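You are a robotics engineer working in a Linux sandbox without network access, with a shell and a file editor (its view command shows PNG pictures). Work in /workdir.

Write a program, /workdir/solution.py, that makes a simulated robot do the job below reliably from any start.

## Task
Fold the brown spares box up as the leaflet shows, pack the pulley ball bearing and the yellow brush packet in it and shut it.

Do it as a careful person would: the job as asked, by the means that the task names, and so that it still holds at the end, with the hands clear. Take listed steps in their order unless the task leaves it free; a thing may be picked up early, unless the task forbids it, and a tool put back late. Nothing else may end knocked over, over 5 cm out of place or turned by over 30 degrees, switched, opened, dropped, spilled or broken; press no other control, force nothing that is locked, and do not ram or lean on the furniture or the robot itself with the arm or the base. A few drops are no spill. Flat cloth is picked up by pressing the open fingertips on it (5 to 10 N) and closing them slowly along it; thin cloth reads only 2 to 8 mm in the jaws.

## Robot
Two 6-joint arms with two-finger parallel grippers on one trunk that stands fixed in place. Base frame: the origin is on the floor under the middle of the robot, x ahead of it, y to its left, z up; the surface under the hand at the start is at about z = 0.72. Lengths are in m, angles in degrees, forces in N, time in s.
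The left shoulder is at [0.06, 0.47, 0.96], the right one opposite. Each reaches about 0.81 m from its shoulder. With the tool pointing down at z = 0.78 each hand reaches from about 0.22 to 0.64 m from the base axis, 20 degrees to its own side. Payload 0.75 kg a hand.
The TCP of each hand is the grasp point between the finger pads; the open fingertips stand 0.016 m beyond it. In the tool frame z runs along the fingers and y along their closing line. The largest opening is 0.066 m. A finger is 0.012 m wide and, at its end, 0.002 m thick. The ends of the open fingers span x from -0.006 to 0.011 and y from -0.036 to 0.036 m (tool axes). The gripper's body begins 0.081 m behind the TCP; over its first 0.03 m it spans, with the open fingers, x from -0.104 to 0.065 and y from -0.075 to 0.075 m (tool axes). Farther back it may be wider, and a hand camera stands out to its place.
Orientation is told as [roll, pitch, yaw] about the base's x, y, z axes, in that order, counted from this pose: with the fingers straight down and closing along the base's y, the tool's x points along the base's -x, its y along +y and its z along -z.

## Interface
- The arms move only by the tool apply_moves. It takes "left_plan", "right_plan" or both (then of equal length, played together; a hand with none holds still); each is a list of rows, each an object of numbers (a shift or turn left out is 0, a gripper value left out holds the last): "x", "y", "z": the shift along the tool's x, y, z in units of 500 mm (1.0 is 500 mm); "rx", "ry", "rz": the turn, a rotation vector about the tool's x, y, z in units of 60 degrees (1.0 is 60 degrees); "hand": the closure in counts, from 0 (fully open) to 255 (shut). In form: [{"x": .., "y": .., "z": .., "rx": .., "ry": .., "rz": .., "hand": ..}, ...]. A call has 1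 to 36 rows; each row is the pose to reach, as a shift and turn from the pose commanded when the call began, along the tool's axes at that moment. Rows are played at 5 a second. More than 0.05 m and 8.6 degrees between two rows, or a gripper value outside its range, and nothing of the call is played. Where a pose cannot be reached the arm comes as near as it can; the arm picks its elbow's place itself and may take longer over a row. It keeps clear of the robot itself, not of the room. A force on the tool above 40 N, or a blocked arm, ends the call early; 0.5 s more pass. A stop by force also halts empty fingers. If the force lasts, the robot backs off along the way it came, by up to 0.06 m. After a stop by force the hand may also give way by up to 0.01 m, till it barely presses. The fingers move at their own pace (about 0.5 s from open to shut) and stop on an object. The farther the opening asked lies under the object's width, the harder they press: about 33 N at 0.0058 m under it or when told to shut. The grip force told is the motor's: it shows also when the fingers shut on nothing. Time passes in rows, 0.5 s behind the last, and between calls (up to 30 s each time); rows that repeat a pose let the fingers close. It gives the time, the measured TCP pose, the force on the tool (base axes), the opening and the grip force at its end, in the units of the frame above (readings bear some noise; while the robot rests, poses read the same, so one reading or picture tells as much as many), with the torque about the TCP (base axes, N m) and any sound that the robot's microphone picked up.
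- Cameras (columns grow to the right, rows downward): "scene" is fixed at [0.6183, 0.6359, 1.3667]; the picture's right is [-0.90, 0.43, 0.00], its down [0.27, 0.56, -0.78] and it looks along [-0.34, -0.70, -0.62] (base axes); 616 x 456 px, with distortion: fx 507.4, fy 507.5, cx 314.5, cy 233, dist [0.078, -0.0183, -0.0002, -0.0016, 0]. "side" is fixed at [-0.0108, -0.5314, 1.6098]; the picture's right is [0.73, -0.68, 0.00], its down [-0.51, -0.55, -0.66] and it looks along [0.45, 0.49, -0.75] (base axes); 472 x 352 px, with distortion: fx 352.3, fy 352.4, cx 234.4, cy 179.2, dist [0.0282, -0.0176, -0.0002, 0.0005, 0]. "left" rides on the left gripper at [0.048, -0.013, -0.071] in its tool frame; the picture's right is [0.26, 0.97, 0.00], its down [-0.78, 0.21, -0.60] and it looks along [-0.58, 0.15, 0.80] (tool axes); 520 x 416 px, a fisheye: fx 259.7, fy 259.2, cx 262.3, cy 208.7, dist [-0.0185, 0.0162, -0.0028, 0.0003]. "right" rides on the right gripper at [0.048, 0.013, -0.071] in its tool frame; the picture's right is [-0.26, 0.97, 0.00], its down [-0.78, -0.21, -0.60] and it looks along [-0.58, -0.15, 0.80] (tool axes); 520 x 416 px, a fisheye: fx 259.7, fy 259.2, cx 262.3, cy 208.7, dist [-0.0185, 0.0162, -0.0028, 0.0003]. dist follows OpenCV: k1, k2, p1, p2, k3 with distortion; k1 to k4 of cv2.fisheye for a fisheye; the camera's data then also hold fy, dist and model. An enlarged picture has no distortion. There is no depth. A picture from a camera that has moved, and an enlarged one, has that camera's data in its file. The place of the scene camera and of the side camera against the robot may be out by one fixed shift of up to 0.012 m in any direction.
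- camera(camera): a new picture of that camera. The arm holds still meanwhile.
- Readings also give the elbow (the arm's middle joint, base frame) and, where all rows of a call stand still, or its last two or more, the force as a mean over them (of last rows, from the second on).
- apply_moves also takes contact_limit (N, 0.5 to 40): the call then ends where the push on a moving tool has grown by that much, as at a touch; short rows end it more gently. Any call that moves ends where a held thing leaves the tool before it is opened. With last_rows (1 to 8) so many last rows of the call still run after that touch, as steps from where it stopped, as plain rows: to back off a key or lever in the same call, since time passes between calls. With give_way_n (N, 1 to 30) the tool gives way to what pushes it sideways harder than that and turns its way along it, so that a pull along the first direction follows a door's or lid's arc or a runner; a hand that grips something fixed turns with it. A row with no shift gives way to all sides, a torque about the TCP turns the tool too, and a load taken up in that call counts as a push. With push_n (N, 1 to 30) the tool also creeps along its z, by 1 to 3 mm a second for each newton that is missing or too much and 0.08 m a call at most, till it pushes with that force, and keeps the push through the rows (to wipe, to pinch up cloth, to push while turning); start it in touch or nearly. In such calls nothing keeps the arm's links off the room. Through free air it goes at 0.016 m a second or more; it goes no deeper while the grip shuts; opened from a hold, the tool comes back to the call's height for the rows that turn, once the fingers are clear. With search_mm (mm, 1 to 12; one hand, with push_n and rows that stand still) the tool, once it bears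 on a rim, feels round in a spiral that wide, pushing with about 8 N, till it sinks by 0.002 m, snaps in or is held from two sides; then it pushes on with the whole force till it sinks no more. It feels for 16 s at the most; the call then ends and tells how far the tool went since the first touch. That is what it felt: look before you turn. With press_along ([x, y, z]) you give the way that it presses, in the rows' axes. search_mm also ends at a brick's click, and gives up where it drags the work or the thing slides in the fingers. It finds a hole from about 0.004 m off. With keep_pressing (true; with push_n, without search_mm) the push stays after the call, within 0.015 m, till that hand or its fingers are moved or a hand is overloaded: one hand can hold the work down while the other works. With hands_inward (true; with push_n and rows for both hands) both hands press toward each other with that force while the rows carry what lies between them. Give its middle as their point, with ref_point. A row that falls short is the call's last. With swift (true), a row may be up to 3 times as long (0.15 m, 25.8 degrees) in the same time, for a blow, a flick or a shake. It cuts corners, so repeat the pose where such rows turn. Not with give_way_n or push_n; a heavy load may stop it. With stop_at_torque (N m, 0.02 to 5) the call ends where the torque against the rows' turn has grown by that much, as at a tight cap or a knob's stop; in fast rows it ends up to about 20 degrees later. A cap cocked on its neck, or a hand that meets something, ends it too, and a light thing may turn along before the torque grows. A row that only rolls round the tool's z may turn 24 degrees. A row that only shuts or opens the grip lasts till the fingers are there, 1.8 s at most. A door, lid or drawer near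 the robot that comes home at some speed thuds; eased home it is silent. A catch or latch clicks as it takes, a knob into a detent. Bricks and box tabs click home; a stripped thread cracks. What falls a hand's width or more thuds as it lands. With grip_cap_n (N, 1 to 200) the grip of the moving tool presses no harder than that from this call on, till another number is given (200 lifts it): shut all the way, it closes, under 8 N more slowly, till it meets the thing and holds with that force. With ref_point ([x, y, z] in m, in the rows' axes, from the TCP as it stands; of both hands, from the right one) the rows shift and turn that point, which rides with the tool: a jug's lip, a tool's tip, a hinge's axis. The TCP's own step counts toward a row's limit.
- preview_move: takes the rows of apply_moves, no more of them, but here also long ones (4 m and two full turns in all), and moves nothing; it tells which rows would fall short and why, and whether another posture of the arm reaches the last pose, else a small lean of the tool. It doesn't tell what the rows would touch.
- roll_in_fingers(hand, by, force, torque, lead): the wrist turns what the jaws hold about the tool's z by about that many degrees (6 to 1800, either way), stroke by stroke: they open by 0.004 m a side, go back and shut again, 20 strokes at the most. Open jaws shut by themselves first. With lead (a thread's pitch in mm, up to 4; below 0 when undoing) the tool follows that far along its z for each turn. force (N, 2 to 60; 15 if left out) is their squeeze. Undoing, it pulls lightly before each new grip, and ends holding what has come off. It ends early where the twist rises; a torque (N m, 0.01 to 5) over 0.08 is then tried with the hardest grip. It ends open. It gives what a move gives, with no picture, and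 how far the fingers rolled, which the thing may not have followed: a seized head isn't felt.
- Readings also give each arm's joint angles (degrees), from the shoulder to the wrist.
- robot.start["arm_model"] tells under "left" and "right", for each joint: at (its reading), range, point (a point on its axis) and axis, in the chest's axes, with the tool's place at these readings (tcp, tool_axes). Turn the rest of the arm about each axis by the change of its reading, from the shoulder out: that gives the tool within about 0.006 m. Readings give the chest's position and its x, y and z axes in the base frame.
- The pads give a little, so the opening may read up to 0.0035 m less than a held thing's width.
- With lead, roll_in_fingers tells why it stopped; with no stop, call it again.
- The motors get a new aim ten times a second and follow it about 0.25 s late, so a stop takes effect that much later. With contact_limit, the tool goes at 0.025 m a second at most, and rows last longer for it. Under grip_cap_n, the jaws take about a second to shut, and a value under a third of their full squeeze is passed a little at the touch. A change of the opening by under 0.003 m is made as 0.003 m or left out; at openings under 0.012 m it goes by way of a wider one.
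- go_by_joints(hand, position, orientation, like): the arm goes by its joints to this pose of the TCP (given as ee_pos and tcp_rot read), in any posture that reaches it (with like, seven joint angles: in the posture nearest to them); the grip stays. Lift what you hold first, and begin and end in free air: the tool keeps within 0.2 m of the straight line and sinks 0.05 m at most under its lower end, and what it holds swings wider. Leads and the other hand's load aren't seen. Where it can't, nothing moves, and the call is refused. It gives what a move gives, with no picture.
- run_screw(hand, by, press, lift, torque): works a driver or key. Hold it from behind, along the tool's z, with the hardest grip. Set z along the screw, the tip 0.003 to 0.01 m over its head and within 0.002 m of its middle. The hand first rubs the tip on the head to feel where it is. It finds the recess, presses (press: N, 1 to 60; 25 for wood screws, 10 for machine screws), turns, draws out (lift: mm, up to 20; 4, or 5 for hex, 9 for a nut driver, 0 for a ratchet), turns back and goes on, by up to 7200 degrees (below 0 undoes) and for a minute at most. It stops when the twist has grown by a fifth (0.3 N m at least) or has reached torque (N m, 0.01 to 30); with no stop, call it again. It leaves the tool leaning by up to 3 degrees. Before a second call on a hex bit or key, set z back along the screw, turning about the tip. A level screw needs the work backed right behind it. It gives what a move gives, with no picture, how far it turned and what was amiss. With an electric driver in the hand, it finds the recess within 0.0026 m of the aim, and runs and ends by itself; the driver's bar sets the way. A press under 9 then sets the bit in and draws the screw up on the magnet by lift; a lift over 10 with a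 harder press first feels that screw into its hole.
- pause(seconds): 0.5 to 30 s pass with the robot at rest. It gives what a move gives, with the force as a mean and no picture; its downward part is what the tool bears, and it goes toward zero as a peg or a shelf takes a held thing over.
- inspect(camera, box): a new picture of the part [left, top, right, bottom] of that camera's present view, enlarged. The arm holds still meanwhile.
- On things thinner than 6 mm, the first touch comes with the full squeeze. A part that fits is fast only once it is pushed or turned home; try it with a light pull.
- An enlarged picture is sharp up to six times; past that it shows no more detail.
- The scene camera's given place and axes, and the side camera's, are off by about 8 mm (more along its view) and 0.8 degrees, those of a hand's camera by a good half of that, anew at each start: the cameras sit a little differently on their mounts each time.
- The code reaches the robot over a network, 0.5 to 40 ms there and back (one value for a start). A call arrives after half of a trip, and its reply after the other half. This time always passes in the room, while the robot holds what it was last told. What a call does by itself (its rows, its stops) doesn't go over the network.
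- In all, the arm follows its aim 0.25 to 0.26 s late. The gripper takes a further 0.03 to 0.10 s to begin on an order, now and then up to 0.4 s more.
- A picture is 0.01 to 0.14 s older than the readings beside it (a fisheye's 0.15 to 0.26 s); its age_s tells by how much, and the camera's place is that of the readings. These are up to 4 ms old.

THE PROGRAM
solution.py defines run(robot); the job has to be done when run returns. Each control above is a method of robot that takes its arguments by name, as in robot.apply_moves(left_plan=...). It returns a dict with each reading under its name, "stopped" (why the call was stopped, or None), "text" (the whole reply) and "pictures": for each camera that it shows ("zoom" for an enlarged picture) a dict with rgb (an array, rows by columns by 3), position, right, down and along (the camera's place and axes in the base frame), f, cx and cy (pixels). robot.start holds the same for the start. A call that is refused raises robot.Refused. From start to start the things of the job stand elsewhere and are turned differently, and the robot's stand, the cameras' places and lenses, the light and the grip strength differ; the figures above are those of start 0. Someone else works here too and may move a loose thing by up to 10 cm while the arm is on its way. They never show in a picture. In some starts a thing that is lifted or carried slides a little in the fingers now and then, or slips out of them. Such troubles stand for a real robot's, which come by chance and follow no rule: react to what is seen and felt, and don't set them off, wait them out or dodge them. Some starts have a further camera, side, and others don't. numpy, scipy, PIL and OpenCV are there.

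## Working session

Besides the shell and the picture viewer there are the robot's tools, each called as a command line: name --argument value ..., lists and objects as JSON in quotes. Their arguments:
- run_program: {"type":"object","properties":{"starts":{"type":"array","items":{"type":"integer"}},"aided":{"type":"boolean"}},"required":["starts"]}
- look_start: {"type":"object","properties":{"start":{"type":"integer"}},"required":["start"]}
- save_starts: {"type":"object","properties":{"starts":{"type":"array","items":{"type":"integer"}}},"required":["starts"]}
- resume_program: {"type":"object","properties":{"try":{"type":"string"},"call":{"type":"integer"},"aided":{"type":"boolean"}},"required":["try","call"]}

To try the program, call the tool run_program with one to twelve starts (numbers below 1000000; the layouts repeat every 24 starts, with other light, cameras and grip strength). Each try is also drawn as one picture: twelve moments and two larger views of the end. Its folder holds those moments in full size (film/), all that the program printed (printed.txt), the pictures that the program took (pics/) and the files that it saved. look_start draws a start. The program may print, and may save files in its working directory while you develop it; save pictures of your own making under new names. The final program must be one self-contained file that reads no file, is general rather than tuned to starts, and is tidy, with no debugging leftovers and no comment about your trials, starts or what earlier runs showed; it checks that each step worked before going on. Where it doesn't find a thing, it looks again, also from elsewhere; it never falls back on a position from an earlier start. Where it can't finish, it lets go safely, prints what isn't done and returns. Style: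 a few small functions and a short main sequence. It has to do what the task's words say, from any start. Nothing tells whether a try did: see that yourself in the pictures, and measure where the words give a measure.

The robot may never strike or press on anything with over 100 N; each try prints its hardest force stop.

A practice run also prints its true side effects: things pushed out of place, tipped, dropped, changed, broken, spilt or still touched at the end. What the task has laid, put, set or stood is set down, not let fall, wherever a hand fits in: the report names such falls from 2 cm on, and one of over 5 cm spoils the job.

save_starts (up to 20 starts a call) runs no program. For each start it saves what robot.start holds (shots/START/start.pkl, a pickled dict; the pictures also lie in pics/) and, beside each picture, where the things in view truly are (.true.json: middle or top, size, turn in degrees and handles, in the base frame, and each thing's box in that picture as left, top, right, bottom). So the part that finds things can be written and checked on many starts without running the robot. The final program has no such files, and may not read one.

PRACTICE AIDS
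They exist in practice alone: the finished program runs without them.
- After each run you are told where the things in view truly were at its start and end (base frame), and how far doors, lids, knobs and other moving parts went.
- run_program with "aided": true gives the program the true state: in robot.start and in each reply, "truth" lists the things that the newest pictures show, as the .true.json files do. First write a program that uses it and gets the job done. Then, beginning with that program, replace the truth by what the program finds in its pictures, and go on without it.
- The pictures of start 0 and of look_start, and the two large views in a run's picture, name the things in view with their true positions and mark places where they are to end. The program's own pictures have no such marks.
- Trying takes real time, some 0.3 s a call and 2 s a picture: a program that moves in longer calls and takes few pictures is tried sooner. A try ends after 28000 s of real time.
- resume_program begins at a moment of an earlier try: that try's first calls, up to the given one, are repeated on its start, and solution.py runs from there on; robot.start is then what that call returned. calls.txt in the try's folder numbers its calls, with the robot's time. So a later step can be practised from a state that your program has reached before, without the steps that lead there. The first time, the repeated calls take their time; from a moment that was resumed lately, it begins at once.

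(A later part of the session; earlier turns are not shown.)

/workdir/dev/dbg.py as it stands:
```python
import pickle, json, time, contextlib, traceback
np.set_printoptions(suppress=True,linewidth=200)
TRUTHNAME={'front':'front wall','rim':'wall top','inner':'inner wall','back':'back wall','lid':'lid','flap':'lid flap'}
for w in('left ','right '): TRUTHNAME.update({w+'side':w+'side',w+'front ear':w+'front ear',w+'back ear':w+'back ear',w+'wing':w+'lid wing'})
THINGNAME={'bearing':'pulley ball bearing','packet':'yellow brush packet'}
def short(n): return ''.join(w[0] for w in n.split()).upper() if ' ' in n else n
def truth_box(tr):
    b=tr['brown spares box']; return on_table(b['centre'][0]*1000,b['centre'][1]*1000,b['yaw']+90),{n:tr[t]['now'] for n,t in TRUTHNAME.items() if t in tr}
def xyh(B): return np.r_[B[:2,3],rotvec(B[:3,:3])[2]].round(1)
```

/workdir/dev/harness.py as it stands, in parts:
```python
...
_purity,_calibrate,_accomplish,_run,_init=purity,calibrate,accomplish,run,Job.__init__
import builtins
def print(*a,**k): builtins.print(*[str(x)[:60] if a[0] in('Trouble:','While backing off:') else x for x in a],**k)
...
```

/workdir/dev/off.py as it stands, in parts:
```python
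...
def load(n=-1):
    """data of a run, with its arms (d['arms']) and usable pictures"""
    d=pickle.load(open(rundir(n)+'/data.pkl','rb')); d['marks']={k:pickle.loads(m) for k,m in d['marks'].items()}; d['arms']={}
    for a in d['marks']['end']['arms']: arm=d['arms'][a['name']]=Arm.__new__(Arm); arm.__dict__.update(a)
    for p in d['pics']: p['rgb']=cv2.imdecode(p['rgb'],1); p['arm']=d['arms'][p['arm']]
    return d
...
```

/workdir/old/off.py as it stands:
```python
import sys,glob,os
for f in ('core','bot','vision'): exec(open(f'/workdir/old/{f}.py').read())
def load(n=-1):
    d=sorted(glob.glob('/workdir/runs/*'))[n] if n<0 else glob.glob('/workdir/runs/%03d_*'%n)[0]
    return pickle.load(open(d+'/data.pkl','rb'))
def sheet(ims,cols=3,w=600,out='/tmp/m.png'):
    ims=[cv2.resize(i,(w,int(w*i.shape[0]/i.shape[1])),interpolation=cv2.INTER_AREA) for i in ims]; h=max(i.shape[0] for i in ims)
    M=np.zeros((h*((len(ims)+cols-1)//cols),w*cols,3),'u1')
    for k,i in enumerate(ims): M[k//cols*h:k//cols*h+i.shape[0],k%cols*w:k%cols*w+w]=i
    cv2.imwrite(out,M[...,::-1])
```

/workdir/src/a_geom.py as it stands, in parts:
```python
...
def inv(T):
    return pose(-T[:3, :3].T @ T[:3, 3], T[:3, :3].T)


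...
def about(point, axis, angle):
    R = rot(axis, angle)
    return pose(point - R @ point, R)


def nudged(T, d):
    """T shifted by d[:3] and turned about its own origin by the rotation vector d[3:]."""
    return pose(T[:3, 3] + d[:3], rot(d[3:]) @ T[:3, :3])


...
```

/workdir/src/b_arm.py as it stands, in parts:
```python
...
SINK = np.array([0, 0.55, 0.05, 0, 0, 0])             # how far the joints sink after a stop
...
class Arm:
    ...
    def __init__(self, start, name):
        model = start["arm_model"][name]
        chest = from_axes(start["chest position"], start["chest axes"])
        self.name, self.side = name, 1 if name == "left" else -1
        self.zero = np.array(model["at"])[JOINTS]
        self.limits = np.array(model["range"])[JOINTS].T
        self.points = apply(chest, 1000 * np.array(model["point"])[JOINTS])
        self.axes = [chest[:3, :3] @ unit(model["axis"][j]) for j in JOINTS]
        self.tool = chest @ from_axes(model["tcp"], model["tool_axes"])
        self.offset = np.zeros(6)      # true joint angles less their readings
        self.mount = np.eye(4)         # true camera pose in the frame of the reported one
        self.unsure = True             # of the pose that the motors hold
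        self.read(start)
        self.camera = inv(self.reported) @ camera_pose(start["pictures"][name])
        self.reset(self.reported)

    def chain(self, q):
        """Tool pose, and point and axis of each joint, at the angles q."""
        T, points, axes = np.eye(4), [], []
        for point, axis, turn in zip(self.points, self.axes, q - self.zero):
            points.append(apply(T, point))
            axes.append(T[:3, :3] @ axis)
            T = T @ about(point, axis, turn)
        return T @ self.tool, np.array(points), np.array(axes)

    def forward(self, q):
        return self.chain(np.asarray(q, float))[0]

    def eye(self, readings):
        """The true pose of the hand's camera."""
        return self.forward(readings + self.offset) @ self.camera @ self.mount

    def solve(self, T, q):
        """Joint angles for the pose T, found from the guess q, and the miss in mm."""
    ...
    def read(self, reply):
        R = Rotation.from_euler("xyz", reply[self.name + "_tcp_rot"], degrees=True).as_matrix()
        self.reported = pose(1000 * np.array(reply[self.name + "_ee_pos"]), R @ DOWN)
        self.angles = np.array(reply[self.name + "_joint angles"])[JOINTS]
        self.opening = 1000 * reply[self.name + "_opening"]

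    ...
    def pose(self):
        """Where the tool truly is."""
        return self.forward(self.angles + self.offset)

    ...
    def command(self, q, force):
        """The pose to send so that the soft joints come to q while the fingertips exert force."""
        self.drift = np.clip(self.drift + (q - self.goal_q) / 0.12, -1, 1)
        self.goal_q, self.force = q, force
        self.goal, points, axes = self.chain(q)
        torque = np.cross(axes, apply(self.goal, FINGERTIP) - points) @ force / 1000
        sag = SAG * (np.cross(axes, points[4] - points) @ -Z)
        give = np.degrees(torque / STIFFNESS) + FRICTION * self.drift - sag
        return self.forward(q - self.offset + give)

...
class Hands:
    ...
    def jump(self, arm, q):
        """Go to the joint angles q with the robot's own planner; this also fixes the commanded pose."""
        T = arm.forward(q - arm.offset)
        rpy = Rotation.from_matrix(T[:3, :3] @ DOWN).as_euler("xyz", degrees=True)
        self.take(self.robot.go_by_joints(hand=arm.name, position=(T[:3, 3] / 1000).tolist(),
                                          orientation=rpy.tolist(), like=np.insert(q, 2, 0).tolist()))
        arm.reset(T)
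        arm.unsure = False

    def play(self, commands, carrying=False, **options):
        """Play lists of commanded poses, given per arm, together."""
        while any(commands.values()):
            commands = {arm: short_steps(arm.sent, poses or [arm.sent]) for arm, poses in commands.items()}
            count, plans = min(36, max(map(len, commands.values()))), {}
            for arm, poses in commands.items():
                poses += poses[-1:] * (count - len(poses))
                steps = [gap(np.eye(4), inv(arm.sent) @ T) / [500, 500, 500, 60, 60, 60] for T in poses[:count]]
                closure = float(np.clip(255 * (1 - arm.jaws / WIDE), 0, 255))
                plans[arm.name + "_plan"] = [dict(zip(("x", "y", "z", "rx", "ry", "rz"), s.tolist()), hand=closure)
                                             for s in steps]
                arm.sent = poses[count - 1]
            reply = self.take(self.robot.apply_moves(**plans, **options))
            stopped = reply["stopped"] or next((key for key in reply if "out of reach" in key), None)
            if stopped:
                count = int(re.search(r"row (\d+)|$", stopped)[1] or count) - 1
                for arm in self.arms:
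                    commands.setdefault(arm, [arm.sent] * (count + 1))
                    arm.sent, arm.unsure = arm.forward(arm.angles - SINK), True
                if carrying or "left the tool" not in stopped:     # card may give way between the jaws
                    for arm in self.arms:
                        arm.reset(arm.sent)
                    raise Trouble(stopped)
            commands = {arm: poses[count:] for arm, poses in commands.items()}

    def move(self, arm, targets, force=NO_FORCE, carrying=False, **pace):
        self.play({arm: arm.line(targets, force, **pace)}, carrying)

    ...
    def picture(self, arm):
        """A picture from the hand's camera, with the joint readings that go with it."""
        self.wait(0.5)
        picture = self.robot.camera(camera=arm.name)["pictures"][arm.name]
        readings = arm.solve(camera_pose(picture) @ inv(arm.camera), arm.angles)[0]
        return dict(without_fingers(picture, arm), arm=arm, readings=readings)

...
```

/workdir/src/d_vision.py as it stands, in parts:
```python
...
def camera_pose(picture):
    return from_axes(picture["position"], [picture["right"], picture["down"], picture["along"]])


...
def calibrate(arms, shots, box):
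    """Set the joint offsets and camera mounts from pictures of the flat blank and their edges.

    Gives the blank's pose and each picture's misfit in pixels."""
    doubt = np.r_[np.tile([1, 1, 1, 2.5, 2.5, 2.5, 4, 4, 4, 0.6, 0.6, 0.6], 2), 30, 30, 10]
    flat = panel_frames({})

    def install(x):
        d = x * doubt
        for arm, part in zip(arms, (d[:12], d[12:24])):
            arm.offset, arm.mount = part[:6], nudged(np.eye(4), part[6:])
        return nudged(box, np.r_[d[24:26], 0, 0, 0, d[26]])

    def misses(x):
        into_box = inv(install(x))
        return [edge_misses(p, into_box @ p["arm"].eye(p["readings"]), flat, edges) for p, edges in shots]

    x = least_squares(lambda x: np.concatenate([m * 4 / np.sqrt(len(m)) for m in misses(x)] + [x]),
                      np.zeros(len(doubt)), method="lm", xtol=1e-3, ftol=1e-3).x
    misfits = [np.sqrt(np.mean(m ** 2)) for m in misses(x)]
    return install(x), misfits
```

```bash
cd /workdir && cat dev/cal.py; echo ------; cat dev/cal2.py; echo -----; cat /tmp/c4.py; echo ----; cat dev/off.py; echo ---; cat dev/rt.py; echo ---; cat dev/hook.py; echo; cat dev/r.sh; cat dev/summ.py; ls runs | tail -30
```

```text
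exec(open('/workdir/dev/off.py').read())
def shots_of(d):
    raw=[p for p in d['pics'] if p['n']<=46][:14]; box=d['marks'][0]['job']['box']; shots=[]
    for p in raw:
        p=sorted_out(p); [e]=fit_edges([p],box,{},camera_doubt=(12,4),reaches=(6,4,3))[2]
        if len(e[0])>40: shots.append((p,e))
    return shots,box
def cal(arms,shots,box,dq,w=4):
    doubt=np.r_[np.tile([*dq,4,4,4,.6,.6,.6],2),30,30,10]; flat=panel_frames({})
    def install(x):
        d=x*doubt
        for arm,part in zip(arms,(d[:12],d[12:24])): arm.offset,arm.mount=part[:6],nudged(np.eye(4),part[6:])
        return nudged(box,np.r_[d[24:26],0,0,0,d[26]])
    def misses(x):
        B=inv(install(x)); return [edge_misses(p,B@p['arm'].eye(p['readings']),flat,e) for p,e in shots]
    x=least_squares(lambda x:np.concatenate([m*w/np.sqrt(len(m)) for m in misses(x)]+[x]),np.zeros(len(doubt)),method='lm',xtol=1e-4,ftol=1e-4).x
    mf=[np.sqrt(np.mean(m**2)) for m in misses(x)]; return install(x),mf
if __name__=='__main__':
  for r in sys.argv[1:]:
    d=load(r); shots,box=shots_of(d); arms=list(d['arms'].values()); T=truth_box(d['pics'][0]['truth'])[0]
    for dq,w in(([1,1,1,2.5,2.5,2.5],4),([3,1,1,6,4,4],4),([3,1,1,6,4,4],12)):
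        B,mf=cal(arms,shots,box,dq,w)
        print(r,w,(xyh(B)-xyh(T)).round(1),'%.2f'%np.mean(mf),np.round(mf,1))
        for a in arms: print('    ',a.offset.round(1),gap(np.eye(4),a.mount).round(1))
------
__name__='x'
exec(open('/workdir/dev/cal.py').read())
def fk(arm,q,P):
    """P: dict of extra parameters"""
    q0=q; q=q+P['off']
    if 'gain' in P: q=q+P['gain']*(q0-np.array([50,35,85,0,50,0]))/100
    if 'sag' in P or 'play' in P:
        T,pts,ax=arm.chain(q); com=apply(T,[0,0,-110]); tq=np.cross(ax,com-pts)@-Z
        if 'sag' in P: q=q+P['sag']*tq/np.array([1,400,400,100,100,100])
        if 'play' in P: q=q+P['play']*np.tanh(tq/5)
    if 'dir' in P: q=q+P['dir']*P['_dir']
    T=np.eye(4)
    if 'base' in P: T=about(arm.points[0],P['base'][3:],1); T[:3,3]+=P['base'][:3]
    for k,(point,axis,turn) in enumerate(zip(arm.points,arm.axes,q-arm.zero)):
        if 'link' in P: point=point+P['link'][3*k:3*k+3]
        if 'twist' in P: axis=rot(P['twist'][3*k:3*k+3])@axis
        T=T@about(point,axis,turn)
    return T@arm.tool
SIZES=dict(off=[3,1,1,6,4,4],mount=[4,4,4,.6,.6,.6],gain=[2]*6,sag=[1]*6,play=[.5]*6,dir=[.5]*6,base=[5,5,5,1,1,1],link=[2]*18,twist=[.5]*18,lens=[.01,2,2])
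def cal2(arms,shots,box,fam):
    fam=['off','mount']+fam; sz=[len(SIZES[f]) for f in fam]; doubt=np.r_[np.tile(np.concatenate([SIZES[f] for f in fam]),2),30,30,10]; flat=panel_frames({}); n=sum(sz)
    def state(x):
        d=x*doubt; return {a.name:dict(zip(fam,np.split(d[k*n:k*n+n],np.cumsum(sz)[:-1]))) for k,a in enumerate(arms)},nudged(box,np.r_[d[-3:-1],0,0,0,d[-1]])
    def misses(x):
        S,B=state(x); B=inv(B); out=[]
        for p,e in shots:
            P=S[p['arm'].name]; P['_dir']=p['dir']; pp=p
            if 'lens' in P: l=P['lens']; pp=dict(p,f=p['f']*(1+l[0]),fy=p['fy']*(1+l[0]),cx=p['cx']+l[1],cy=p['cy']+l[2])
            out.append(edge_misses(pp,B@fk(p['arm'],p['readings'],P)@p['arm'].camera@nudged(np.eye(4),P['mount']),flat,e))
        return out
    x=least_squares(lambda x:np.concatenate([m*12/np.sqrt(len(m)) for m in misses(x)]+[x]),np.zeros(len(doubt)),method='lm',xtol=1e-4,ftol=1e-4).x
    return *state(x),[np.sqrt(np.mean(m**2)) for m in misses(x)]
def prep(r):
    d=load(r); shots,box=shots_of(d); prev=np.r_[[PARK],CALIBRATION_VIEWS]
    for p,_ in shots:
        k=np.abs(CALIBRATION_VIEWS-p['readings']).sum(1).argmin(); p['dir']=np.sign(prev[k+1]-prev[k])
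    return d,shots,box,list(d['arms'].values()),truth_box(d['pics'][0]['truth'])[0]
if len(sys.argv)>2 and sys.argv[0].endswith('cal2.py'):
    d,shots,box,arms,T=prep(sys.argv[1])
    for fam in sys.argv[2:]:
        fam=[f for f in fam.split('+') if f!='-']; S,B,mf=cal2(arms,shots,box,fam)
        print(fam,(xyh(B)-xyh(T)).round(1),'%.2f'%np.mean(mf),*[' '.join('%s%s'%(f,S[a][f].round(1)) for f in ['off']+fam if len(S[a][f])<10) for a in S],sep='\n    ' if 0 else ' ')
-----
exec(open('/workdir/dev/cal2.py').read())
e=1e-4; out={}
MODELS={'none':None,'base':[5,5,5,1,1,e],'base3':[4,4,2,.4,.4,e],'noz':[5,5,e,1,1,e]}
runs=[r.split('/')[-1] for r in sorted(glob.glob('/workdir/runs/07[05]_*'))]
for r in runs[int(sys.argv[1])::2]:
    d,shots,box,arms,T=prep(r)
    if 16 not in d['marks']: continue
    L,R=d['arms']['left'],d['arms']['right']
    for name,sz in MODELS.items():
        if sz: SIZES['base']=sz
        S,B,mf=cal2(arms,shots,box,['base'] if sz else []); C=T@inv(B); z={'left':[],'right':[]}; gaps=[]
        tip=lambda a,k: apply(C@fk(a,a.angles,S[a.name]),FINGERTIP+k*a.opening/2*Y)
        for x in d['log']:
            if 'left_opening' not in x or 'goal' not in x: continue
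            for a in arms:
                a.read(x)
                if np.allclose(x['goal'][a.name][1],[0,0,-4]) and 36<a.opening<44: z[a.name].append(min(tip(a,1)[2],tip(a,-1)[2])-TABLE)
            g=x['truth'][1]; b,l,f=(g.get(k,0) for k in('back','lid','flap'))
            if x['n']>d['marks'][16]['n'] and R.opening<3 and 65<f and 143<b+l<158 and len(gaps)<6:
                F=inv(on_table(*x['truth'][0])@pose([61.5,0,0])); h=apply(F,tip(R,0))[::2]; lo=apply(F,tip(L,1))[::2]
                gaps.append((np.dot(h-on_lid(b,l,LID,0),arc(1,b+l+f-90)),np.dot(lo-(0,HALF),arc(1,b-90))))
        out[r,name]=[np.mean(z['left']),np.mean(z['right']),*np.mean(gaps,0),np.mean(gaps,0).sum(),*(xyh(B)-xyh(T))[:2]]
pickle.dump(out,open('/tmp/c4_%s.pkl'%sys.argv[1],'wb'))
----
import sys,glob,os,pickle,json,time
for f in sorted(glob.glob('/workdir/src/*.py'))+['/workdir/dev/dbg.py']: exec(compile(open(f).read(),f,'exec'))
def rundir(n=-1): return sorted(glob.glob('/workdir/runs/*'))[n] if isinstance(n,int) else glob.glob('/workdir/runs/%s'%n)[0]
def load(n=-1):
    """data of a run, with its arms (d['arms']) and usable pictures"""
    d=pickle.load(open(rundir(n)+'/data.pkl','rb')); d['marks']={k:pickle.loads(m) for k,m in d['marks'].items()}; d['arms']={}
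    for a in d['marks']['end']['arms']: arm=d['arms'][a['name']]=Arm.__new__(Arm); arm.__dict__.update(a)
    for p in d['pics']: p['rgb']=cv2.imdecode(p['rgb'],1); p['arm']=d['arms'][p['arm']]
    return d
def start(s): return pickle.load(open(f'/workdir/shots/{s}/start.pkl','rb'))
def sheet(ims,cols=3,w=600,out='/tmp/m.png'):
    ims=[cv2.resize(i,(w,int(w*i.shape[0]/i.shape[1])),interpolation=cv2.INTER_AREA if i.shape[1]>w else cv2.INTER_CUBIC) for i in ims]; h=max(i.shape[0] for i in ims)
    M=np.zeros((h*((len(ims)+cols-1)//cols),w*cols,3),'u1')
    for k,i in enumerate(ims): M[k//cols*h:k//cols*h+i.shape[0],k%cols*w:k%cols*w+w]=i
    cv2.imwrite(out,M[...,::-1])
def overlay(p,box,ang,k=2):
    im=cv2.resize(p['rgb'],None,fx=k,fy=k,interpolation=cv2.INTER_CUBIC); F=box@panel_frames(ang)
    for u in project(p,p['arm'].eye(p['readings']),placed(F[OWNER],SPOTS)): cv2.circle(im,tuple(((u+.5)*k).astype(int).clip(-9999,9999).tolist()),1,(255,255,255),-1)
    return im
def trace(d,first,last,names='lr',keys=()):
    """fingertip middle (actual, goal) in the true box frame per call"""
    for e in d['log']:
        if first<=e['n']<=last and 'left_opening' in e:
            B=on_table(*e['truth'][0]) if 'truth' in e else np.eye(4); out=[]
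            for a in d['arms'].values():
                if a.name[0] in names: a.read(e); out+=[a.name[0],apply(inv(B)@a.pose,FINGERTIP).round().astype(int),apply(inv(B)@e['goal'][a.name][0],FINGERTIP).round().astype(int),'F',(B[:3,:3].T@e[a.name+'_force']).round().astype(int),'op%.0f'%a.opening]
            print(e['n'],*out,*([e['truth'][0].round().astype(int),'tilt',e['truth'][2],[round(e['truth'][1][k]) for k in keys]] if 'truth' in e else []))
def rubs(d,name,first,last):
    """polar tip of the outer finger about the true crease"""
    f=FOLDS[name]; a=d['arms'][f.worker]; out=[]
    keys=[name] if name!='front' else ['front','rim','inner']
    for e in d['log']:
        if first<=e['n']<=last and 'left_opening' in e and 'truth' in e:
            a.read(e); F=on_table(*e['truth'][0])@pose([*f.crease[:2],0],rot(Z,f.crease[2]))
            t=apply(inv(F)@a.pose,FINGERTIP+(1 if f.spin==0 else -1)*a.opening/2*Y); fo=F[:3,:3].T@e[a.name+'_force']
            out.append('%d:(%.0f,%.1f)F%.0f,%.0f|%s'%(e['n'],t[0],t[2],fo[0],fo[2],'/'.join('%.0f'%e['truth'][1][k] for k in keys)))
    print(name,' '.join(out))
def lidtrace(d,first,last):
    """fingertips about the true back crease: left upper, left lower, right middle; and the flap's root and edge"""
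    L,R=d['arms']['left'],d['arms']['right']
    for e in d['log']:
        if first<=e['n']<=last and 'left_opening' in e:
            L.read(e); R.read(e); F=on_table(*e['truth'][0])@pose([61.5,0,0]); a=e['truth'][1]; b,l,f=a['back'],a['lid'],a['flap']
            t=lambda T,k,o: apply(inv(F)@T,FINGERTIP+k*o/2*Y)[::2].round().astype(int)
            root=on_lid(b,l,LID,0)
            print(e['n'],'Lup',t(L.pose,-1,L.opening),'Llo',t(L.pose,1,L.opening),t(e['goal']['left'][0],1,L.opening),'F',(F[:3,:3].T@e['left_force'])[::2].round().astype(int),'R',t(R.pose,0,0),t(e['goal']['right'][0],0,0),'F',(F[:3,:3].T@e['right_force'])[::2].round().astype(int),'| %.0f %.0f %.0f'%(b,l,f),root.round().astype(int),(root+arc(31,b+l+f)).round().astype(int),e['truth'][0].round().astype(int),'t',e['truth'][2])
def rolltrace(d,first,last):
    R=d['arms']['right']
    for e in d['log']:
        if first<=e['n']<=last and 'left_opening' in e:
            R.read(e); F=on_table(*e['truth'][0])@pose([-61.5,0,0],rot(Z,180)); a=e['truth'][1]; f,r,i=a['front'],a['rim'],a['inner']
            t=lambda T,k: apply(inv(F)@T,FINGERTIP+k*R.opening/2*Y)[::2].round().astype(int); c=np.add(arc(39.1,f),(0,1.5)); h=c+arc(6.8,f+r)
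            print(e['n'],'lead',t(R.pose,1),t(e['goal']['right'][0],1),'trail',t(R.pose,-1),'F',(F[:3,:3].T@e['right_force'])[::2].round().astype(int),'op%.0f'%R.opening,'| %.0f %.0f %.0f ear %.0f'%(f,r,i,a['left front ear']),'hinge',h.round().astype(int),'edge',(h+arc(36.6,f+r+i)).round().astype(int),e['truth'][0].round().astype(int),'t',e['truth'][2],e.get('heard') or '')
---
exec(open('/workdir/dev/off.py').read())
import io,re
d=load(sys.argv[4] if len(sys.argv)>4 else -1); f=io.StringIO()
with contextlib.redirect_stdout(f): globals()[sys.argv[1]+'trace'](d,int(sys.argv[2]),int(sys.argv[3]))
print(re.sub(r' +',' ',f.getvalue()).replace('[ ','['))
---
exec(open('/workdir/dev/off.py').read())
# hook position (along, out) on the true flap during the first tuck of each run
for r in sorted(glob.glob('/workdir/runs/%s_*'%sys.argv[1])):
    d=pickle.load(open(r+'/data.pkl','rb'))
    if 16 not in d['marks']: continue
    m={k:pickle.loads(v) for k,v in d['marks'].items()}; A={}
    for a in m['end']['arms']: arm=A[a['name']]=Arm.__new__(Arm); arm.__dict__.update(a)
    out=[]; go=None
    for e in d['log']:
        if e['n']>m[16]['n'] and 'left_opening' in e and 'goal' in e:
            R=A['right']; R.read(e); L=A['left']; L.read(e); F=on_table(*e['truth'][0])@pose([61.5,0,0]); a=e['truth'][1]; b,l,f=a['back'],a['lid'],a['flap']
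            t=apply(inv(F)@R.pose,FINGERTIP)[::2]; v=t-on_lid(b,l,LID,0); s,o=np.dot(v,arc(1,b+l+f)),np.dot(v,arc(1,b+l+f-90))
            if go is None and b>85 and l>45 and t[1]>100 and R.opening<3: go=0; lo=apply(inv(F)@L.pose,FINGERTIP+33*Y)[::2]; out.append('Llo%s'%lo.round().astype(int))
            if go is not None:
                if go in(0,1,2,4,7,10,13,16): out.append('%.0f/%.0f(%.0f,%.0f)'%(b+l-90,f,s,o))
                go+=1
                if go>16: break
    print(r[14:],*out)

#!/bin/bash
# r.sh FIRST LAST [RUN]: compact roll trace
cd /workdir; python dev/rt.py roll $1 $2 $3 2>&1 | sed -e 's/hinge.*edge/e/' -e 's/lead //' -e 's/trail/t/' -e 's/\[3[0-9][0-9] \(-\?[0-9]*\) [0-9]*\] t /y\1 t/' -e 's/ ear / E/' | cut -c1-130
import sys,glob,re
# summ.py RUN: one line per start, then whatever looks odd
for r in sorted(glob.glob('/workdir/runs/%s_*'%sys.argv[1])):
    L=[re.sub(r' +',' ',l.strip()).replace('[ ','[') for l in open(r+'/log.txt')]; out=[]; odd=[]; k='s'
    for l in L:
        if l.startswith('STEP'): k=l.split()[1]; out.append('|%s@%s'%(k,l.split()[-2]))
        elif ' look ' in l:
            a=re.sub(r'.*pur \S+','',l).split(); key={'2':'LS','3':'RS','4':'LFE','5':'LBE','6':'RFE','7':'RBE','8':'front|rim|inner','9':'front|rim|inner','10':'flap','11':'RW','12':'LW','15':'back|lid','16':'back|lid|flap'}.get(k,'-')
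            v='/'.join(re.sub(r'.*\((.*)\)|.*=(.*)',lambda m:m[1] or m[2],x) for x in a if re.match('(%s)='%key,x))
            if v: out.append(v)
            off=re.search(r'off \[(.*?)\]',l)
            if off and max(abs(float(x)) for x in off[1].split())>7: odd.append(l)
        elif 'click' in l: out.append('c'*l.count('click'))
        elif 'left the tool' in l and k in('9','16') or ' spot ' in l and 'NO' not in l or 'survey' in l or l.startswith('Trouble: stopped'): pass
        elif l.startswith('calls') or l.startswith('The box is'): out.append(l[:30])
        else: odd.append(k+': '+l[:150])
    print('==',r[14:],' '.join(out)); [print('   ',l) for l in odd]
068_start26
069_start26
070_start42
070_start44
070_start46
070_start47
070_start48
070_start49
070_start51
070_start52
070_start54
070_start57
070_start65
070_start69
071_start26
072_start26
073_start26
074_start26
075_start50
075_start53
075_start55
075_start56
075_start58
075_start59
075_start60
075_start61
075_start63
075_start66
075_start67
075_start70
```

```bash
cd /workdir && cp -r src old/v3_075 && python - <<'E'
import re
p='src/b_arm.py'; s=open(p).read()
s=s.replace("""        self.mount = np.eye(4)         # true camera pose in the frame of the reported one
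""","""        self.mount = np.eye(4)         # true camera pose in the frame of the reported one
        self.base = np.eye(4)          # how the whole arm is displaced
""")
s=s.replace("T, points, axes = np.eye(4), [], []","T, points, axes = self.base, [], []")
s=s.replace("""    def eye(self, readings):""","""    def reckoned(self, readings):
        \"\"\"The tool pose that the robot itself reckons from joint readings.\"\"\"
        return inv(self.base) @ self.forward(readings)

    def eye(self, readings):""")
s=s.replace("return self.forward(q - self.offset + give)","return self.reckoned(q - self.offset + give)")
s=s.replace("T = arm.forward(q - arm.offset)","T = arm.reckoned(q - arm.offset)")
s=s.replace("arm.forward(arm.angles - SINK)","arm.reckoned(arm.angles - SINK)")
s=s.replace("arm.solve(camera_pose(picture) @ inv(arm.camera), arm.angles)","arm.solve(arm.base @ camera_pose(picture) @ inv(arm.camera), arm.angles)")
open(p,'w').write(s)
p='src/d_vision.py'; s=open(p).read()
s=s.replace('"""Set the joint offsets and camera mounts from pictures','"""Set the arms\' joint offsets, camera mounts and bases from pictures')
s=s.replace("doubt = np.r_[np.tile([1, 1, 1, 2.5, 2.5, 2.5, 4, 4, 4, 0.6, 0.6, 0.6], 2), 30, 30, 10]","doubt = np.r_[np.tile([3, 1, 1, 6, 4, 4] + [4, 4, 4, 0.6, 0.6, 0.6] + [5, 5, 1, 1], 2), 30, 30, 10]")
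s=s.replace("""        d = x * doubt
        for arm, part in zip(arms, (d[:12], d[12:24])):
            arm.offset, arm.mount = part[:6], nudged(np.eye(4), part[6:])
        return nudged(box, np.r_[d[24:26], 0, 0, 0, d[26]])
""","""        *parts, move = np.split(x * doubt, [16, 32])
        for arm, part in zip(arms, parts):
            arm.offset, arm.mount = part[:6], nudged(np.eye(4), part[6:12])
            arm.base = pose([*part[12:14], 0]) @ about(arm.points[0], [*part[14:], 0], 1)
        return nudged(box, np.r_[move[:2], 0, 0, 0, move[2]])
""")
s=s.replace("m * 4 / np.sqrt(len(m))","m * 12 / np.sqrt(len(m))")
open(p,'w').write(s)
E
grep -n "forward(" src/*.py; sed -i 's/^import builtins/Arm.base=np.eye(4)\nimport builtins/' dev/dbg.py; cat dev/dry.py; cat runs/075_start70/log.txt | tail -30
```

```text
src/b_arm.py:47:    def forward(self, q):
src/b_arm.py:52:        return inv(self.base) @ self.forward(readings)
src/b_arm.py:56:        return self.forward(readings + self.offset) @ self.camera @ self.mount
src/b_arm.py:101:        return self.forward(self.angles + self.offset)
src/b_arm.py:134:        T = self.forward(q)
src/b_arm.py:140:        path = [self.forward(begin + (q - begin) * s) for s in share]
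src/e_job.py:33:        inward = {arm: arm.side * (arm.goal - arm.forward(q))[1, 3] for arm, q in ends.items()}
exec(open('/workdir/dev/off.py').read()); exec(open('/workdir/dev/clear.py').read())
_cmd=Arm.command
def _c(self,q,force):
    T=_cmd(self,q,force); return (q.copy(),T)
Arm.command=_c
LEAFS=((435,-228,-73),(500,-220,-80),(550,-210,-93),(585,-50,-85),(590,-115,-94),(615,10,-90),(600,60,-46))
LEAF=[inv(on_table(*c)) for c in LEAFS]
def leaflet(P):
    out=[]
    for T in LEAF:
        p=apply(T,P); out.append(np.sqrt(np.maximum(-p[:,0],0)**2+np.maximum((0.36*p[:,2]-p[:,1])*.94,0)**2+np.maximum(p[:,2]-265,0)**2).min())
    return min(out)
class DryHands(Hands):
    def __init__(s,job):
        st=start(3); s.job=job; s.left,s.right=s.arms=Arm(st,'left'),Arm(st,'right'); s.clear(); s.every=3; s.clicks=0; s.held=1.7
        for a in s.arms: a.angles=PARK.copy(); a.reset(None); a.sent=(PARK,None); a.unsure=False
    def clear(s): s.m=dict(hands=999,platform=999,leaflet=999,limit=999,q4=999,table=999,card=999,transit=999); s.rows=0; s.where={}; s.transit=False
    def wait(s,t): s.rows+=5*t
    def picture(s,arm): s.rows+=4
    def low(s,k,v,a):
        if v<s.m[k]: s.m[k]=v; s.where[k]=(a.name[0],round(s.rows/5),a.forward(a.angles)[:3,3].round().tolist())
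    def play(s,commands,carrying=False,**kw):
        if not any(commands.values()): return
        n=max(map(len,commands.values())); s.rows+=n+3; s.clicks+=1
        for i in sorted(set(range(0,n,s.every))|{n-1}):
            for a,c in commands.items():
                if c: a.sent=c[min(i,len(c)-1)]; a.angles=a.sent[0]; a.opening=a.jaws or s.held
            C=[cloud(a,a.angles,a.jaws) for a in s.arms]; A=[np.vstack(c) for c in C]
            s.low('hands',dist(A[0][::2],A[1][::2]),s.left); card=card_cloud(s.job.box,s.job.angles) if s.job.angles else []
            for a,P,c in zip(s.arms,A,C):
                if a not in commands: continue
                s.low('platform',platform(P),a); s.low('leaflet',leaflet(P),a); s.low('limit',margin(a,a.angles),a)
                s.low('table',c[1][:,2].min()-720,a); s.low('card',dist(card,c[1]),a)
                if s.transit: s.low('transit',dist(card,c[0]),a)
                if a.goal[2,3]<760: s.low('q4',abs(a.angles[4]),a)
def sorted_out(p): return p
class DryJob(Job):
    def __init__(s,box,bearing=(393,183),packet=(416,-233,-55),leaves=LEAFS[1:]):
        s.box=on_table(*box); s.angles={}; s.bends={}; s.hands=DryHands(s); s.locked=False; s.things={BEARING:on_table(*bearing),PACKET:on_table(*packet)}
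        s.top=GRID[...,0]>200; s.room=distance_to(filled(np.array([apply(on_table(*c),[[0,0,0],[400,0,0],[400,300,0],[0,300,0]]) for c in leaves])))
    def arrive(s,*a): s.hands.transit=True; Job.arrive(s,*a); s.hands.transit=False
    def look(s,changed=()):
        s.angles={**dict.fromkeys(changed,-10),**s.angles}
        x,y=np.clip(blank_shape(s.box,s.angles).mean((0,1))[:2],(300,-60),(385,75)); s.view({a:(x-10,y+a.side*115) for a in s.hands.arms})
    def spot(s,*a): return True
    def run(s,tag,f,*a):
        h=s.hands; h.clear(); t=time.process_time()
        try: f(*a); e=''
        except Trouble as x: e='!! '+str(x)
        print('%-28s'%tag,' '.join('%s=%.0f'%kv for kv in h.m.items()),'t=%.0f'%(h.rows/5),{k:v for k,v in h.where.items() if h.m[k]<dict(limit=4,q4=12,table=10).get(k,10)} or '',e)
    def step(s,st):
        s.hands.held=st.subject.width if isinstance(st.subject,Thing) else 1.7
        if st.done(s,st.subject): return
        if st.place is not None and apart(s.box,st.place)>18: s.run('  bring',bring_box,s,st.place)
        def go():
            st.act(s,st.subject)
            if st.subject=='front': s.angles.update(rim=14,inner=14)
            s.find(st.subject) if isinstance(st.subject,Thing) else s.look(st.creases)
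        s.run(st.what,go)
Stroke.tip=lambda s: apply(inv(s.frame)@s.arm.goal,FINGERTIP+s.finger*s.opening/2*Y)[::2]
  #465 look [273.9  83.5 -13.6] off [5.9 0.5 0.4] pur 0.97 LS=84(88)
  #468 spot bearing 2.46 [291.3 110.7   0. ] off [ 5.3 -1.3] 0
STEP 14 pack the packet call 468 t=963
  #471 spot packet 1.04 [ 481.4 -252.3  -46. ] off [ 3.4 -0.3] 0
  #483 look [271.9  81.6 -13.5] off [5.9 0.6 0.5] pur 0.97 
  #486 spot packet 1.22 [272.   49.4 -45. ] off [ 8.  -0.6] -1
STEP 15 raise the lid call 486 t=1000
  #498 look [315.1   1.1  78.6] off [6.1 0.1 0.6] pur 0.98 
  #517 look [310.8  -1.5  76. ] off [6.8 1.5 0. ] pur 0.98 back=38(35) lid=-2(0)
STEP 16 shut the lid call 517 t=1068
Trouble: the flap has not gone in behind the front wall
  #567 look [310.2 -12.2  75.7] off [6.2 1.8 0.7] pur 0.97 back=55(51) lid=46(44) flap=16(51) LW=99(95) rim=80(84) inner=99(94)
Trouble: the flap has not gone in behind the front wall
  #615 look [306.8 -24.4  74.4] off [5.8 0.6 0.4] pur 0.97 back=53(52) lid=47(46) flap=19(52) LW=99(93) rim=80(86) inner=99(93)
  #627 look [314.3   0.6  80.5] off [7.3 0.6 0.5] pur 0.96 flap=20(52) LW=99(93) rim=80(86) inner=99(93) LS=84(89)
Trouble: the flap has not gone in behind the front wall
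  #675 look [315.  -12.2  79.7] off [ 7.  -0.2 -0.3] pur 0.97 back=83(85) lid=49(80) flap=102(86) LW=99(92) rim=80(86) inner=99(92) LS=83(89)
Trouble: the right hand has no hold of the card
  #690 look [321.  -27.4  80.3] off [8.  8.6 0.3] pur 0.97 back=66(51) lid=41(46) flap=9(54) LW=99(92) rim=80(90) inner=99(89) LS=84(89)
  #703 look [315.9  -1.8  80.3] off [7.9 8.2 0.3] pur 0.96 back=65(50) lid=39(46) flap=9(54) LW=99(92) rim=80(90) inner=99(89) LS=85(89)
Trouble: the flap has not gone in behind the front wall
  #749 look [317.4 -15.1  79.6] off [ 6.4 -0.1  0.6] pur 0.97 back=53(52) lid=55(47) flap=-10(54) LW=99(91) rim=80(90) inner=99(89)
Trouble: the flap has not gone in behind the front wall
  #796 look [316.3 -28.   78.5] off [ 6.3 -1.   0.5] pur 0.97 back=51(52) lid=56(47) flap=-11(54) LW=99(91) rim=80(90) inner=99(89)
  #808 look [316.6  -1.2  80.6] off [ 5.6 -0.2  0.6] pur 0.98 lid=57(47) flap=-11(54) LW=99(91) rim=80(90) inner=99(89)
Trouble: the flap has not gone in behind the front wall
  #855 look [315.2 -13.7  79. ] off [ 6.2 -0.7  0. ] pur 0.97 back=51(52) lid=57(47) flap=-17(54) LW=99(91) rim=80(90) inner=99(89)
Not done: shut the lid
calls 856 sim 1604 real 2531 cpu 47 01:03:46
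END front=89 rim=90 inner=89 back=52 lid=47 flap=54 LS=89 LFE=90 LBE=89 LW=91 RS=89 RFE=90 RBE=89 RW=90
```

```bash
cd /workdir && python dev/rt.py lid 535 575 075_start70 | cut -c1-190; echo; grep -A8 "STEP 16" runs/075_start55/log.txt
```

```text
STEP 16 shut the lid call 561 t=1132
  #609 look [314.1  -5.3  75.7] off [-2.9 -0.3 -0.3] pur 0.98 back=86(87) lid=90(94) flap=60(85) LBE=85(90) LS=85(89)
The box is folded, packed and shut.
calls 610 sim 1218 real 2100 cpu 35 00:57:39
END front=89 rim=82 inner=97 back=87 lid=94 flap=85 LS=89 LFE=90 LBE=90 LW=94 RS=90 RFE=90 RBE=89 RW=97Traceback (most recent call last):
  File "/workdir/dev/rt.py", line 4, in <module>
    with contextlib.redirect_stdout(f): globals()[sys.argv[1]+'trace'](d,int(sys.argv[2]),int(sys.argv[3]))
                                        ~~~~~~~~~~~~~~~~~~~~~~~~~~~~~~^^^^^^^^^^^^^^^^^^^^^^^^^^^^^^^^^^^^^
  File "<string>", line 46, in lidtrace
  File "/workdir/src/b_arm.py", line 101, in pose
    return self.forward(self.angles + self.offset)
           ~~~~~~~~~~~~^^^^^^^^^^^^^^^^^^^^^^^^^^^
  File "/workdir/src/b_arm.py", line 48, in forward
    return self.chain(np.asarray(q, float))[0]
           ~~~~~~~~~~^^^^^^^^^^^^^^^^^^^^^^
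  File "/workdir/src/b_arm.py", line 40, in chain
    T, points, axes = self.base, [], []
                      ^^^^^^^^^
AttributeError: 'Arm' object has no attribute 'base'. Did you mean: 'ease'?
```

```bash
cd /workdir && echo "Arm.base=np.eye(4)" >> dev/dbg.py; tail -3 dev/dbg.py | cut -c1-100; python dev/rt.py lid 535 565 075_start70 | cut -c1-190; echo; python dev/rt.py lid 577 607 075_start55 | cut -c1-190
```

```text
    b=tr['brown spares box']; return on_table(b['centre'][0]*1000,b['centre'][1]*1000,b['yaw']+90),{
def xyh(B): return np.r_[B[:2,3],rotvec(B[:3,:3])[2]].round(1)
Arm.base=np.eye(4)
535 Lup [-48 71] Llo [0 26] [-1 27] F [8 7] R [-127 4] [-127 7] F [-1 15] | 91 55 39 [-93 105] [-124 102] [305 -9 75] t 0
536 Lup [-47 71] Llo [1 25] [0 27] F [5 6] R [-160 53] [-160 53] F [7 -7] | 91 54 39 [-93 105] [-124 103] [305 -10 75] t 0
537 Lup [-47 72] Llo [1 26] [1 27] F [6 5] R [-123 122] [-123 124] F [-7 2] | 91 54 39 [-93 105] [-124 103] [305 -11 75] t 0
538 Lup [-47 72] Llo [1 26] [1 27] F [6 4] R [-118 102] [-118 104] F [-8 5] | 91 54 46 [-93 105] [-123 100] [305 -11 75] t 0
539 Lup [-47 72] Llo [1 26] [4 27] F [1 3] R [-113 98] [-115 99] F [-7 3] | 91 54 57 [-92 106] [-121 95] [305 -14 75] t 0
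540 Lup [-46 72] Llo [2 26] [4 27] F [1 3] R [-113 97] [-114 99] F [-6 5] | 91 54 58 [-93 106] [-121 94] [304 -14 75] t 0
541 Lup [-46 72] Llo [2 26] [4 27] F [2 3] R [-113 98] [-114 99] F [-4 4] | 91 54 58 [-93 106] [-121 94] [304 -14 75] t 0
542 Lup [-46 72] Llo [1 26] [4 27] F [0 2] R [-112 89] [-112 91] F [-10 6] | 90 56 69 [-94 103] [-120 85] [305 -14 75] t 0
543 Lup [-46 72] Llo [2 26] [4 27] F [2 2] R [-111 90] [-112 91] F [-6 4] | 90 57 69 [-94 103] [-119 85] [305 -14 75] t 0
544 Lup [-45 72] Llo [3 26] [4 27] F [3 3] R [-111 90] [-112 91] F [-6 5] | 88 59 67 [-93 103] [-119 85] [305 -14 75] t 0
545 Lup [-44 68] Llo [4 23] [3 27] F [0 -3] R [-111 84] [-110 84] F [-8 6] | 83 67 66 [-93 97] [-118 79] [305 -13 75] t 0
546 Lup [-44 68] Llo [4 23] [3 27] F [1 -4] R [-110 82] [-110 84] F [-8 7] | 82 68 67 [-93 96] [-117 78] [305 -13 75] t 0
547 Lup [-44 68] Llo [4 23] [3 27] F [0 -3] R [-110 83] [-110 84] F [-9 4] | 82 68 68 [-93 97] [-117 78] [305 -13 75] t 0
548 Lup [-45 66] Llo [4 23] [3 27] F [4 -8] R [-107 77] [-106 80] F [-11 5] | 82 69 80 [-93 95] [-113 71] [305 -13 75] t 0
549 Lup [-45 67] Llo [4 23] [3 27] F [2 -8] R [-106 77] [-106 80] F [-9 5] | 82 68 82 [-93 95] [-112 71] [305 -13 75] t 0
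550 Lup [-48 64] Llo [5 24] [5 27] F [4 -8] R [-108 67] [-108 68] F [-1 4] | 83 72 85 [-98 87] [-114 60] [302 -14 76] t 0
551 Lup [-52 62] Llo [3 26] [4 27] F [9 -2] R [-111 57] [-111 59] F [-1 4] | 84 77 86 [-104 76] [-115 47] [304 -14 75] t 1
552 Lup [-55 56] Llo [3 25] [4 27] F [11 3] R [-113 48] [-113 50] F [-2 4] | 85 79 84 [-105 71] [-117 42] [303 -13 76] t 0
553 Lup [-59 56] Llo [2 30] [4 27] F [12 14] R [-114 47] [-113 50] F [-3 5] | 90 73 91 [-109 72] [-117 42] [303 -13 76] t 0
554 Lup [-59 56] Llo [2 31] [4 27] F [15 20] R [-115 47] [-113 50] F [-3 4] | 91 73 92 [-109 72] [-117 42] [303 -13 76] t 0
555 Lup [-59 56] Llo [3 34] [4 27] F [18 24] R [-114 47] [-112 50] F [-4 4] | 91 73 92 [-109 72] [-117 42] [304 -14 76] t 0
556 Lup [-58 56] Llo [4 34] [3 34] F [-1 0] R [-115 46] [-114 47] F [-1 0] | 89 75 88 [-108 72] [-117 43] [304 -14 75] t 0
557 Lup [-57 56] Llo [4 34] [3 34] F [1 -2] R [-115 46] [-114 47] F [0 -1] | 86 78 84 [-106 72] [-118 43] [304 -14 75] t 0
558 Lup [-48 88] Llo [14 66] [11 67] F [-7 -6] R [-129 79] [-129 78] F [9 -7] | 78 60 51 [-77 114] [-108 109] [304 -13 76] t 0
559 Lup [-49 129] Llo [13 107] [12 107] F [-3 -7] R [-128 118] [-128 118] F [0 -7] | 70 54 51 [-50 131] [-81 134] [304 -14 75] t 0
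560 Lup [-47 196] Llo [16 175] [12 107] F [0 -7] R [-128 119] [-128 118] F [1 -6] | 70 44 51 [-32 142] [-62 150] [304 -14 75] t 0
561 Lup [-46 197] Llo [16 176] [16 175] F [0 -6] R [-133 192] [-128 118] F [0 -8] | 51 44 51 [15 144] [-11 162] [304 -14 75] t 0
562 Lup [-46 219] Llo [16 198] [16 197] F [0 -7] R [-134 210] [-133 209] F [0 -7] | 51 44 51 [15 144] [-11 162] [304 -14 75] t 0
563 Lup [35 213] Llo [99 213] [99 211] F [-9 -1] R [-154 211] [-155 211] F [-12 -3] | 51 44 51 [15 144] [-11 162] [304 -14 75] t 0
564 Lup [36 213] Llo [99 213] [99 211] F [-8 -1] R [-154 212] [-155 211] F [-11 -2] | 51 44 51 [15 144] [-11 162] [304 -14 75] t 0


577 Lup [-36 78] Llo [14 35] [13 37] F [7 5] R [-133 3] [-132 7] F [-8 16] | 91 42 41 [-78 123] [-109 126] [319 -3 76] t 0
578 Lup [-50 71] Llo [-1 27] [6 27] F [10 4] R [-132 3] [-132 7] F [-8 17] | 91 58 41 [-97 99] [-128 94] [316 -2 78] t 0
579 Lup [-49 73] Llo [-1 27] [-2 27] F [1 4] R [-133 3] [-133 7] F [-1 14] | 91 55 41 [-94 104] [-125 101] [320 -2 76] t 0
580 Lup [-49 73] Llo [-2 27] [-2 27] F [2 5] R [-168 52] [-168 53] F [8 -8] | 91 55 41 [-94 104] [-125 101] [320 -2 76] t 0
581 Lup [-49 72] Llo [-2 27] [-2 27] F [2 4] R [-128 121] [-128 122] F [-8 2] | 91 55 41 [-94 104] [-125 100] [320 -2 76] t 0
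582 Lup [-49 72] Llo [-2 27] [-2 27] F [1 3] R [-122 100] [-121 102] F [-7 5] | 91 55 47 [-94 104] [-124 97] [320 -2 76] t 0
583 Lup [-48 72] Llo [0 26] [-1 27] F [4 3] R [-118 96] [-119 98] F [-8 6] | 91 56 58 [-94 103] [-123 91] [320 -3 76] t 0
584 Lup [-48 72] Llo [-1 26] [1 27] F [7 6] R [-114 90] [-115 91] F [-10 6] | 91 56 77 [-95 103] [-117 82] [318 -4 76] t 0
585 Lup [-48 72] Llo [-1 26] [1 27] F [5 3] R [-113 89] [-115 91] F [-9 6] | 90 56 80 [-94 103] [-116 81] [318 -4 76] t 0
586 Lup [-48 72] Llo [-1 26] [1 27] F [4 2] R [-114 88] [-115 91] F [-8 3] | 90 56 80 [-94 103] [-116 81] [318 -4 76] t 0
587 Lup [-48 70] Llo [0 25] [1 27] F [5 -2] R [-112 83] [-112 84] F [-10 6] | 88 61 85 [-96 99] [-114 74] [318 -4 76] t 0
588 Lup [-48 68] Llo [1 24] [1 27] F [3 -8] R [-109 78] [-109 80] F [-10 6] | 87 64 96 [-96 96] [-108 67] [318 -4 76] t 0
589 Lup [-53 65] Llo [0 25] [1 27] F [6 -8] R [-111 66] [-112 68] F [-3 4] | 88 68 101 [-102 86] [-109 56] [317 -4 76] t 0
590 Lup [-52 65] Llo [1 25] [2 27] F [5 -8] R [-113 64] [-111 68] F [-6 3] | 88 68 98 [-101 86] [-110 57] [317 -5 76] t 0
591 Lup [-55 63] Llo [1 27] [3 27] F [6 -3] R [-111 58] [-112 59] F [-3 3] | 89 70 104 [-104 81] [-108 50] [316 -6 77] t 0
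592 Lup [-56 64] Llo [-1 28] [3 27] F [7 -2] R [-112 57] [-112 59] F [-3 4] | 88 71 105 [-104 81] [-108 50] [317 -6 76] t 0
593 Lup [-55 63] Llo [1 28] [4 27] F [4 -2] R [-112 56] [-111 59] F [-1 4] | 88 70 103 [-104 82] [-108 51] [317 -7 76] t 0
594 Lup [-56 60] Llo [1 28] [4 27] F [7 4] R [-113 47] [-112 50] F [-1 2] | 87 75 100 [-106 75] [-110 44] [317 -7 76] t 0
595 Lup [-56 59] Llo [2 28] [4 27] F [6 4] R [-113 47] [-112 50] F [0 2] | 86 77 98 [-105 74] [-110 43] [317 -7 76] t 0
596 Lup [-56 58] Llo [2 27] [4 27] F [4 4] R [-114 47] [-112 50] F [-1 3] | 86 77 97 [-105 73] [-110 43] [317 -7 76] t 0
597 Lup [-58 50] Llo [3 24] [2 27] F [5 6] R [-116 46] [-114 50] F [0 3] | 86 86 90 [-109 57] [-113 27] [317 -5 76] t 0
598 Lup [-58 49] Llo [2 23] [2 27] F [4 6] R [-143 81] [-144 80] F [9 -6] | 86 86 90 [-109 56] [-113 26] [317 -5 76] t 0
599 Lup [-58 45] Llo [4 23] [2 27] F [7 5] R [-144 80] [-144 80] F [10 -6] | 86 90 88 [-110 48] [-113 18] [317 -5 76] t 0
600 Lup [-59 41] Llo [4 22] [2 27] F [5 6] R [-144 80] [-144 80] F [8 -6] | 87 93 86 [-111 40] [-113 9] [317 -5 76] t 0
601 Lup [-60 40] Llo [3 22] [2 27] F [6 5] R [-144 81] [-144 80] F [7 -5] | 87 94 85 [-111 39] [-113 8] [317 -5 76] t 0
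602 Lup [-60 41] Llo [3 23] [2 27] F [2 1] R [-144 81] [-144 80] F [7 -5] | 87 94 85 [-111 39] [-113 8] [317 -5 76] t 0
603 Lup [-52 108] Llo [11 89] [11 90] F [-2 -6] R [-144 81] [-144 80] F [6 -4] | 87 94 85 [-111 39] [-113 8] [317 -5 76] t 0
604 Lup [-51 129] Llo [11 110] [11 110] F [-1 -6] R [-144 122] [-144 122] F [0 -6] | 87 94 85 [-111 39] [-113 8] [317 -5 76] t 0
605 Lup [8 175] Llo [72 175] [73 174] F [-7 -2] R [-180 174] [-182 174] F [-10 0] | 87 94 85 [-111 39] [-113 8] [317 -5 76] t 0
606 Lup [9 174] Llo [72 174] [73 174] F [-6 -2] R [-180 174] [-182 174] F [-11 -1] | 87 94 85 [-111 39] [-113 8] [317 -5 76] t 0
```

```bash
cd /workdir && cat > /tmp/t1.py <<'E'
exec(open('/workdir/dev/off.py').read())
for r in sorted(glob.glob('/workdir/runs/07[05]_*')):
    d=pickle.load(open(r+'/data.pkl','rb'))
    if 16 not in d['marks']: continue
    n0=pickle.loads(d['marks'][16])['n']; out=[]; last=None
    for e in d['log']:
        if e['n']>n0 and 'goal' in e and 'right_opening' in e:
            a=e['truth'][1]; f=e['goal']['right'][1]; z=e['goal']['right'][0][2,3]-720
            if e['right_opening']<.003 and np.linalg.norm(f)>0.01 and z>45 and a['lid']>45:
                k=round(z)
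                if last==k: out.pop()
                last=k; out.append('%.0f/%.0f:%.1f'%(a['back'],a['flap'],np.linalg.norm(f)))
            elif len(out)>5: break
    print(r[14:],*out)
E
python /tmp/t1.py
```

```text
070_start44 91/53:1.1 90/72:1.2 86/78:1.7 84/92:4.2 87/98:3.0 86/94:1.4 86/90:0.9
070_start46 90/41:0.4 91/42:0.8 90/53:1.5 91/76:4.8 91/89:3.2 90/84:0.5 91/88:1.7
070_start47 91/56:0.5 90/68:1.0 83/76:2.2 83/92:3.6 84/97:3.6 85/97:3.2 86/95:3.0
070_start48 91/60:2.4 91/78:3.6 90/93:3.4 90/103:4.0 90/97:1.6 88/93:0.9 86/92:0.7
070_start49 91/55:1.3 91/69:1.8 89/81:2.6 89/94:3.9 88/99:2.9 89/95:1.8 86/90:1.5
070_start51 91/57:2.7 91/76:4.0 91/100:3.3 89/108:2.6 88/104:1.9 89/104:1.8 86/89:1.6
070_start52 91/54:2.5 91/76:3.3 90/85:3.9 90/106:3.1 90/93:0.6 88/83:1.5 91/94:1.9
070_start54 91/55:0.8 90/68:1.6 88/80:2.6 87/92:4.2 89/100:3.0 87/95:1.4 86/90:1.1
070_start57 91/52:2.5 91/70:3.8 91/84:4.7 91/106:2.8 87/94:0.4 86/90:0.2 86/91:1.4
070_start65 91/59:0.9 91/72:1.7 86/81:2.8 87/95:4.4 87/101:2.2 85/94:0.2 86/90:0.9
070_start69 91/53:2.5 91/77:2.8 90/87:2.7 89/97:3.7 91/99:1.8 90/92:0.1 86/88:1.7
075_start50 91/62:1.7 90/74:1.0 85/76:1.6 84/89:3.7 84/92:3.9 84/95:3.6 86/90:3.3
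075_start53 91/57:1.5 91/71:2.6 88/81:3.7 86/98:5.3 85/104:3.0 84/97:1.0 86/90:0.7
075_start55 91/58:2.9 90/80:2.7 88/85:3.3 87/96:4.6 88/98:4.0 88/103:2.3 86/90:0.7
075_start56 91/56:1.5 91/72:2.8 88/84:3.7 87/98:5.0 87/106:3.4 87/103:1.2 86/90:0.7
075_start58 91/53:2.8 90/79:2.5 86/83:2.7 85/92:4.0 85/96:3.8 85/96:3.5 86/90:3.2
075_start59 91/54:1.2 90/70:1.2 84/73:2.9 83/89:5.0 84/97:3.6 84/94:1.9 86/90:1.7
075_start61 90/54:1.2 90/70:0.7 83/70:1.4 83/85:3.5 84/88:3.7 84/92:3.7 86/90:3.5
075_start63 91/49:0.6 90/63:1.3 83/66:2.5 83/87:4.2 84/86:4.2 85/87:4.3 86/90:4.4
075_start66 91/50:1.2 89/69:1.1 86/70:1.7 83/83:3.4 84/87:3.8 85/86:3.8 86/89:3.8
075_start67 91/52:2.5 91/77:2.9 88/82:3.3 88/92:4.6 90/101:3.6 88/94:1.5 86/90:1.7
075_start70 91/58:0.2 88/67:0.7 82/68:0.9 82/82:3.0 83/85:3.2 84/86:3.0 91/92:2.8
```

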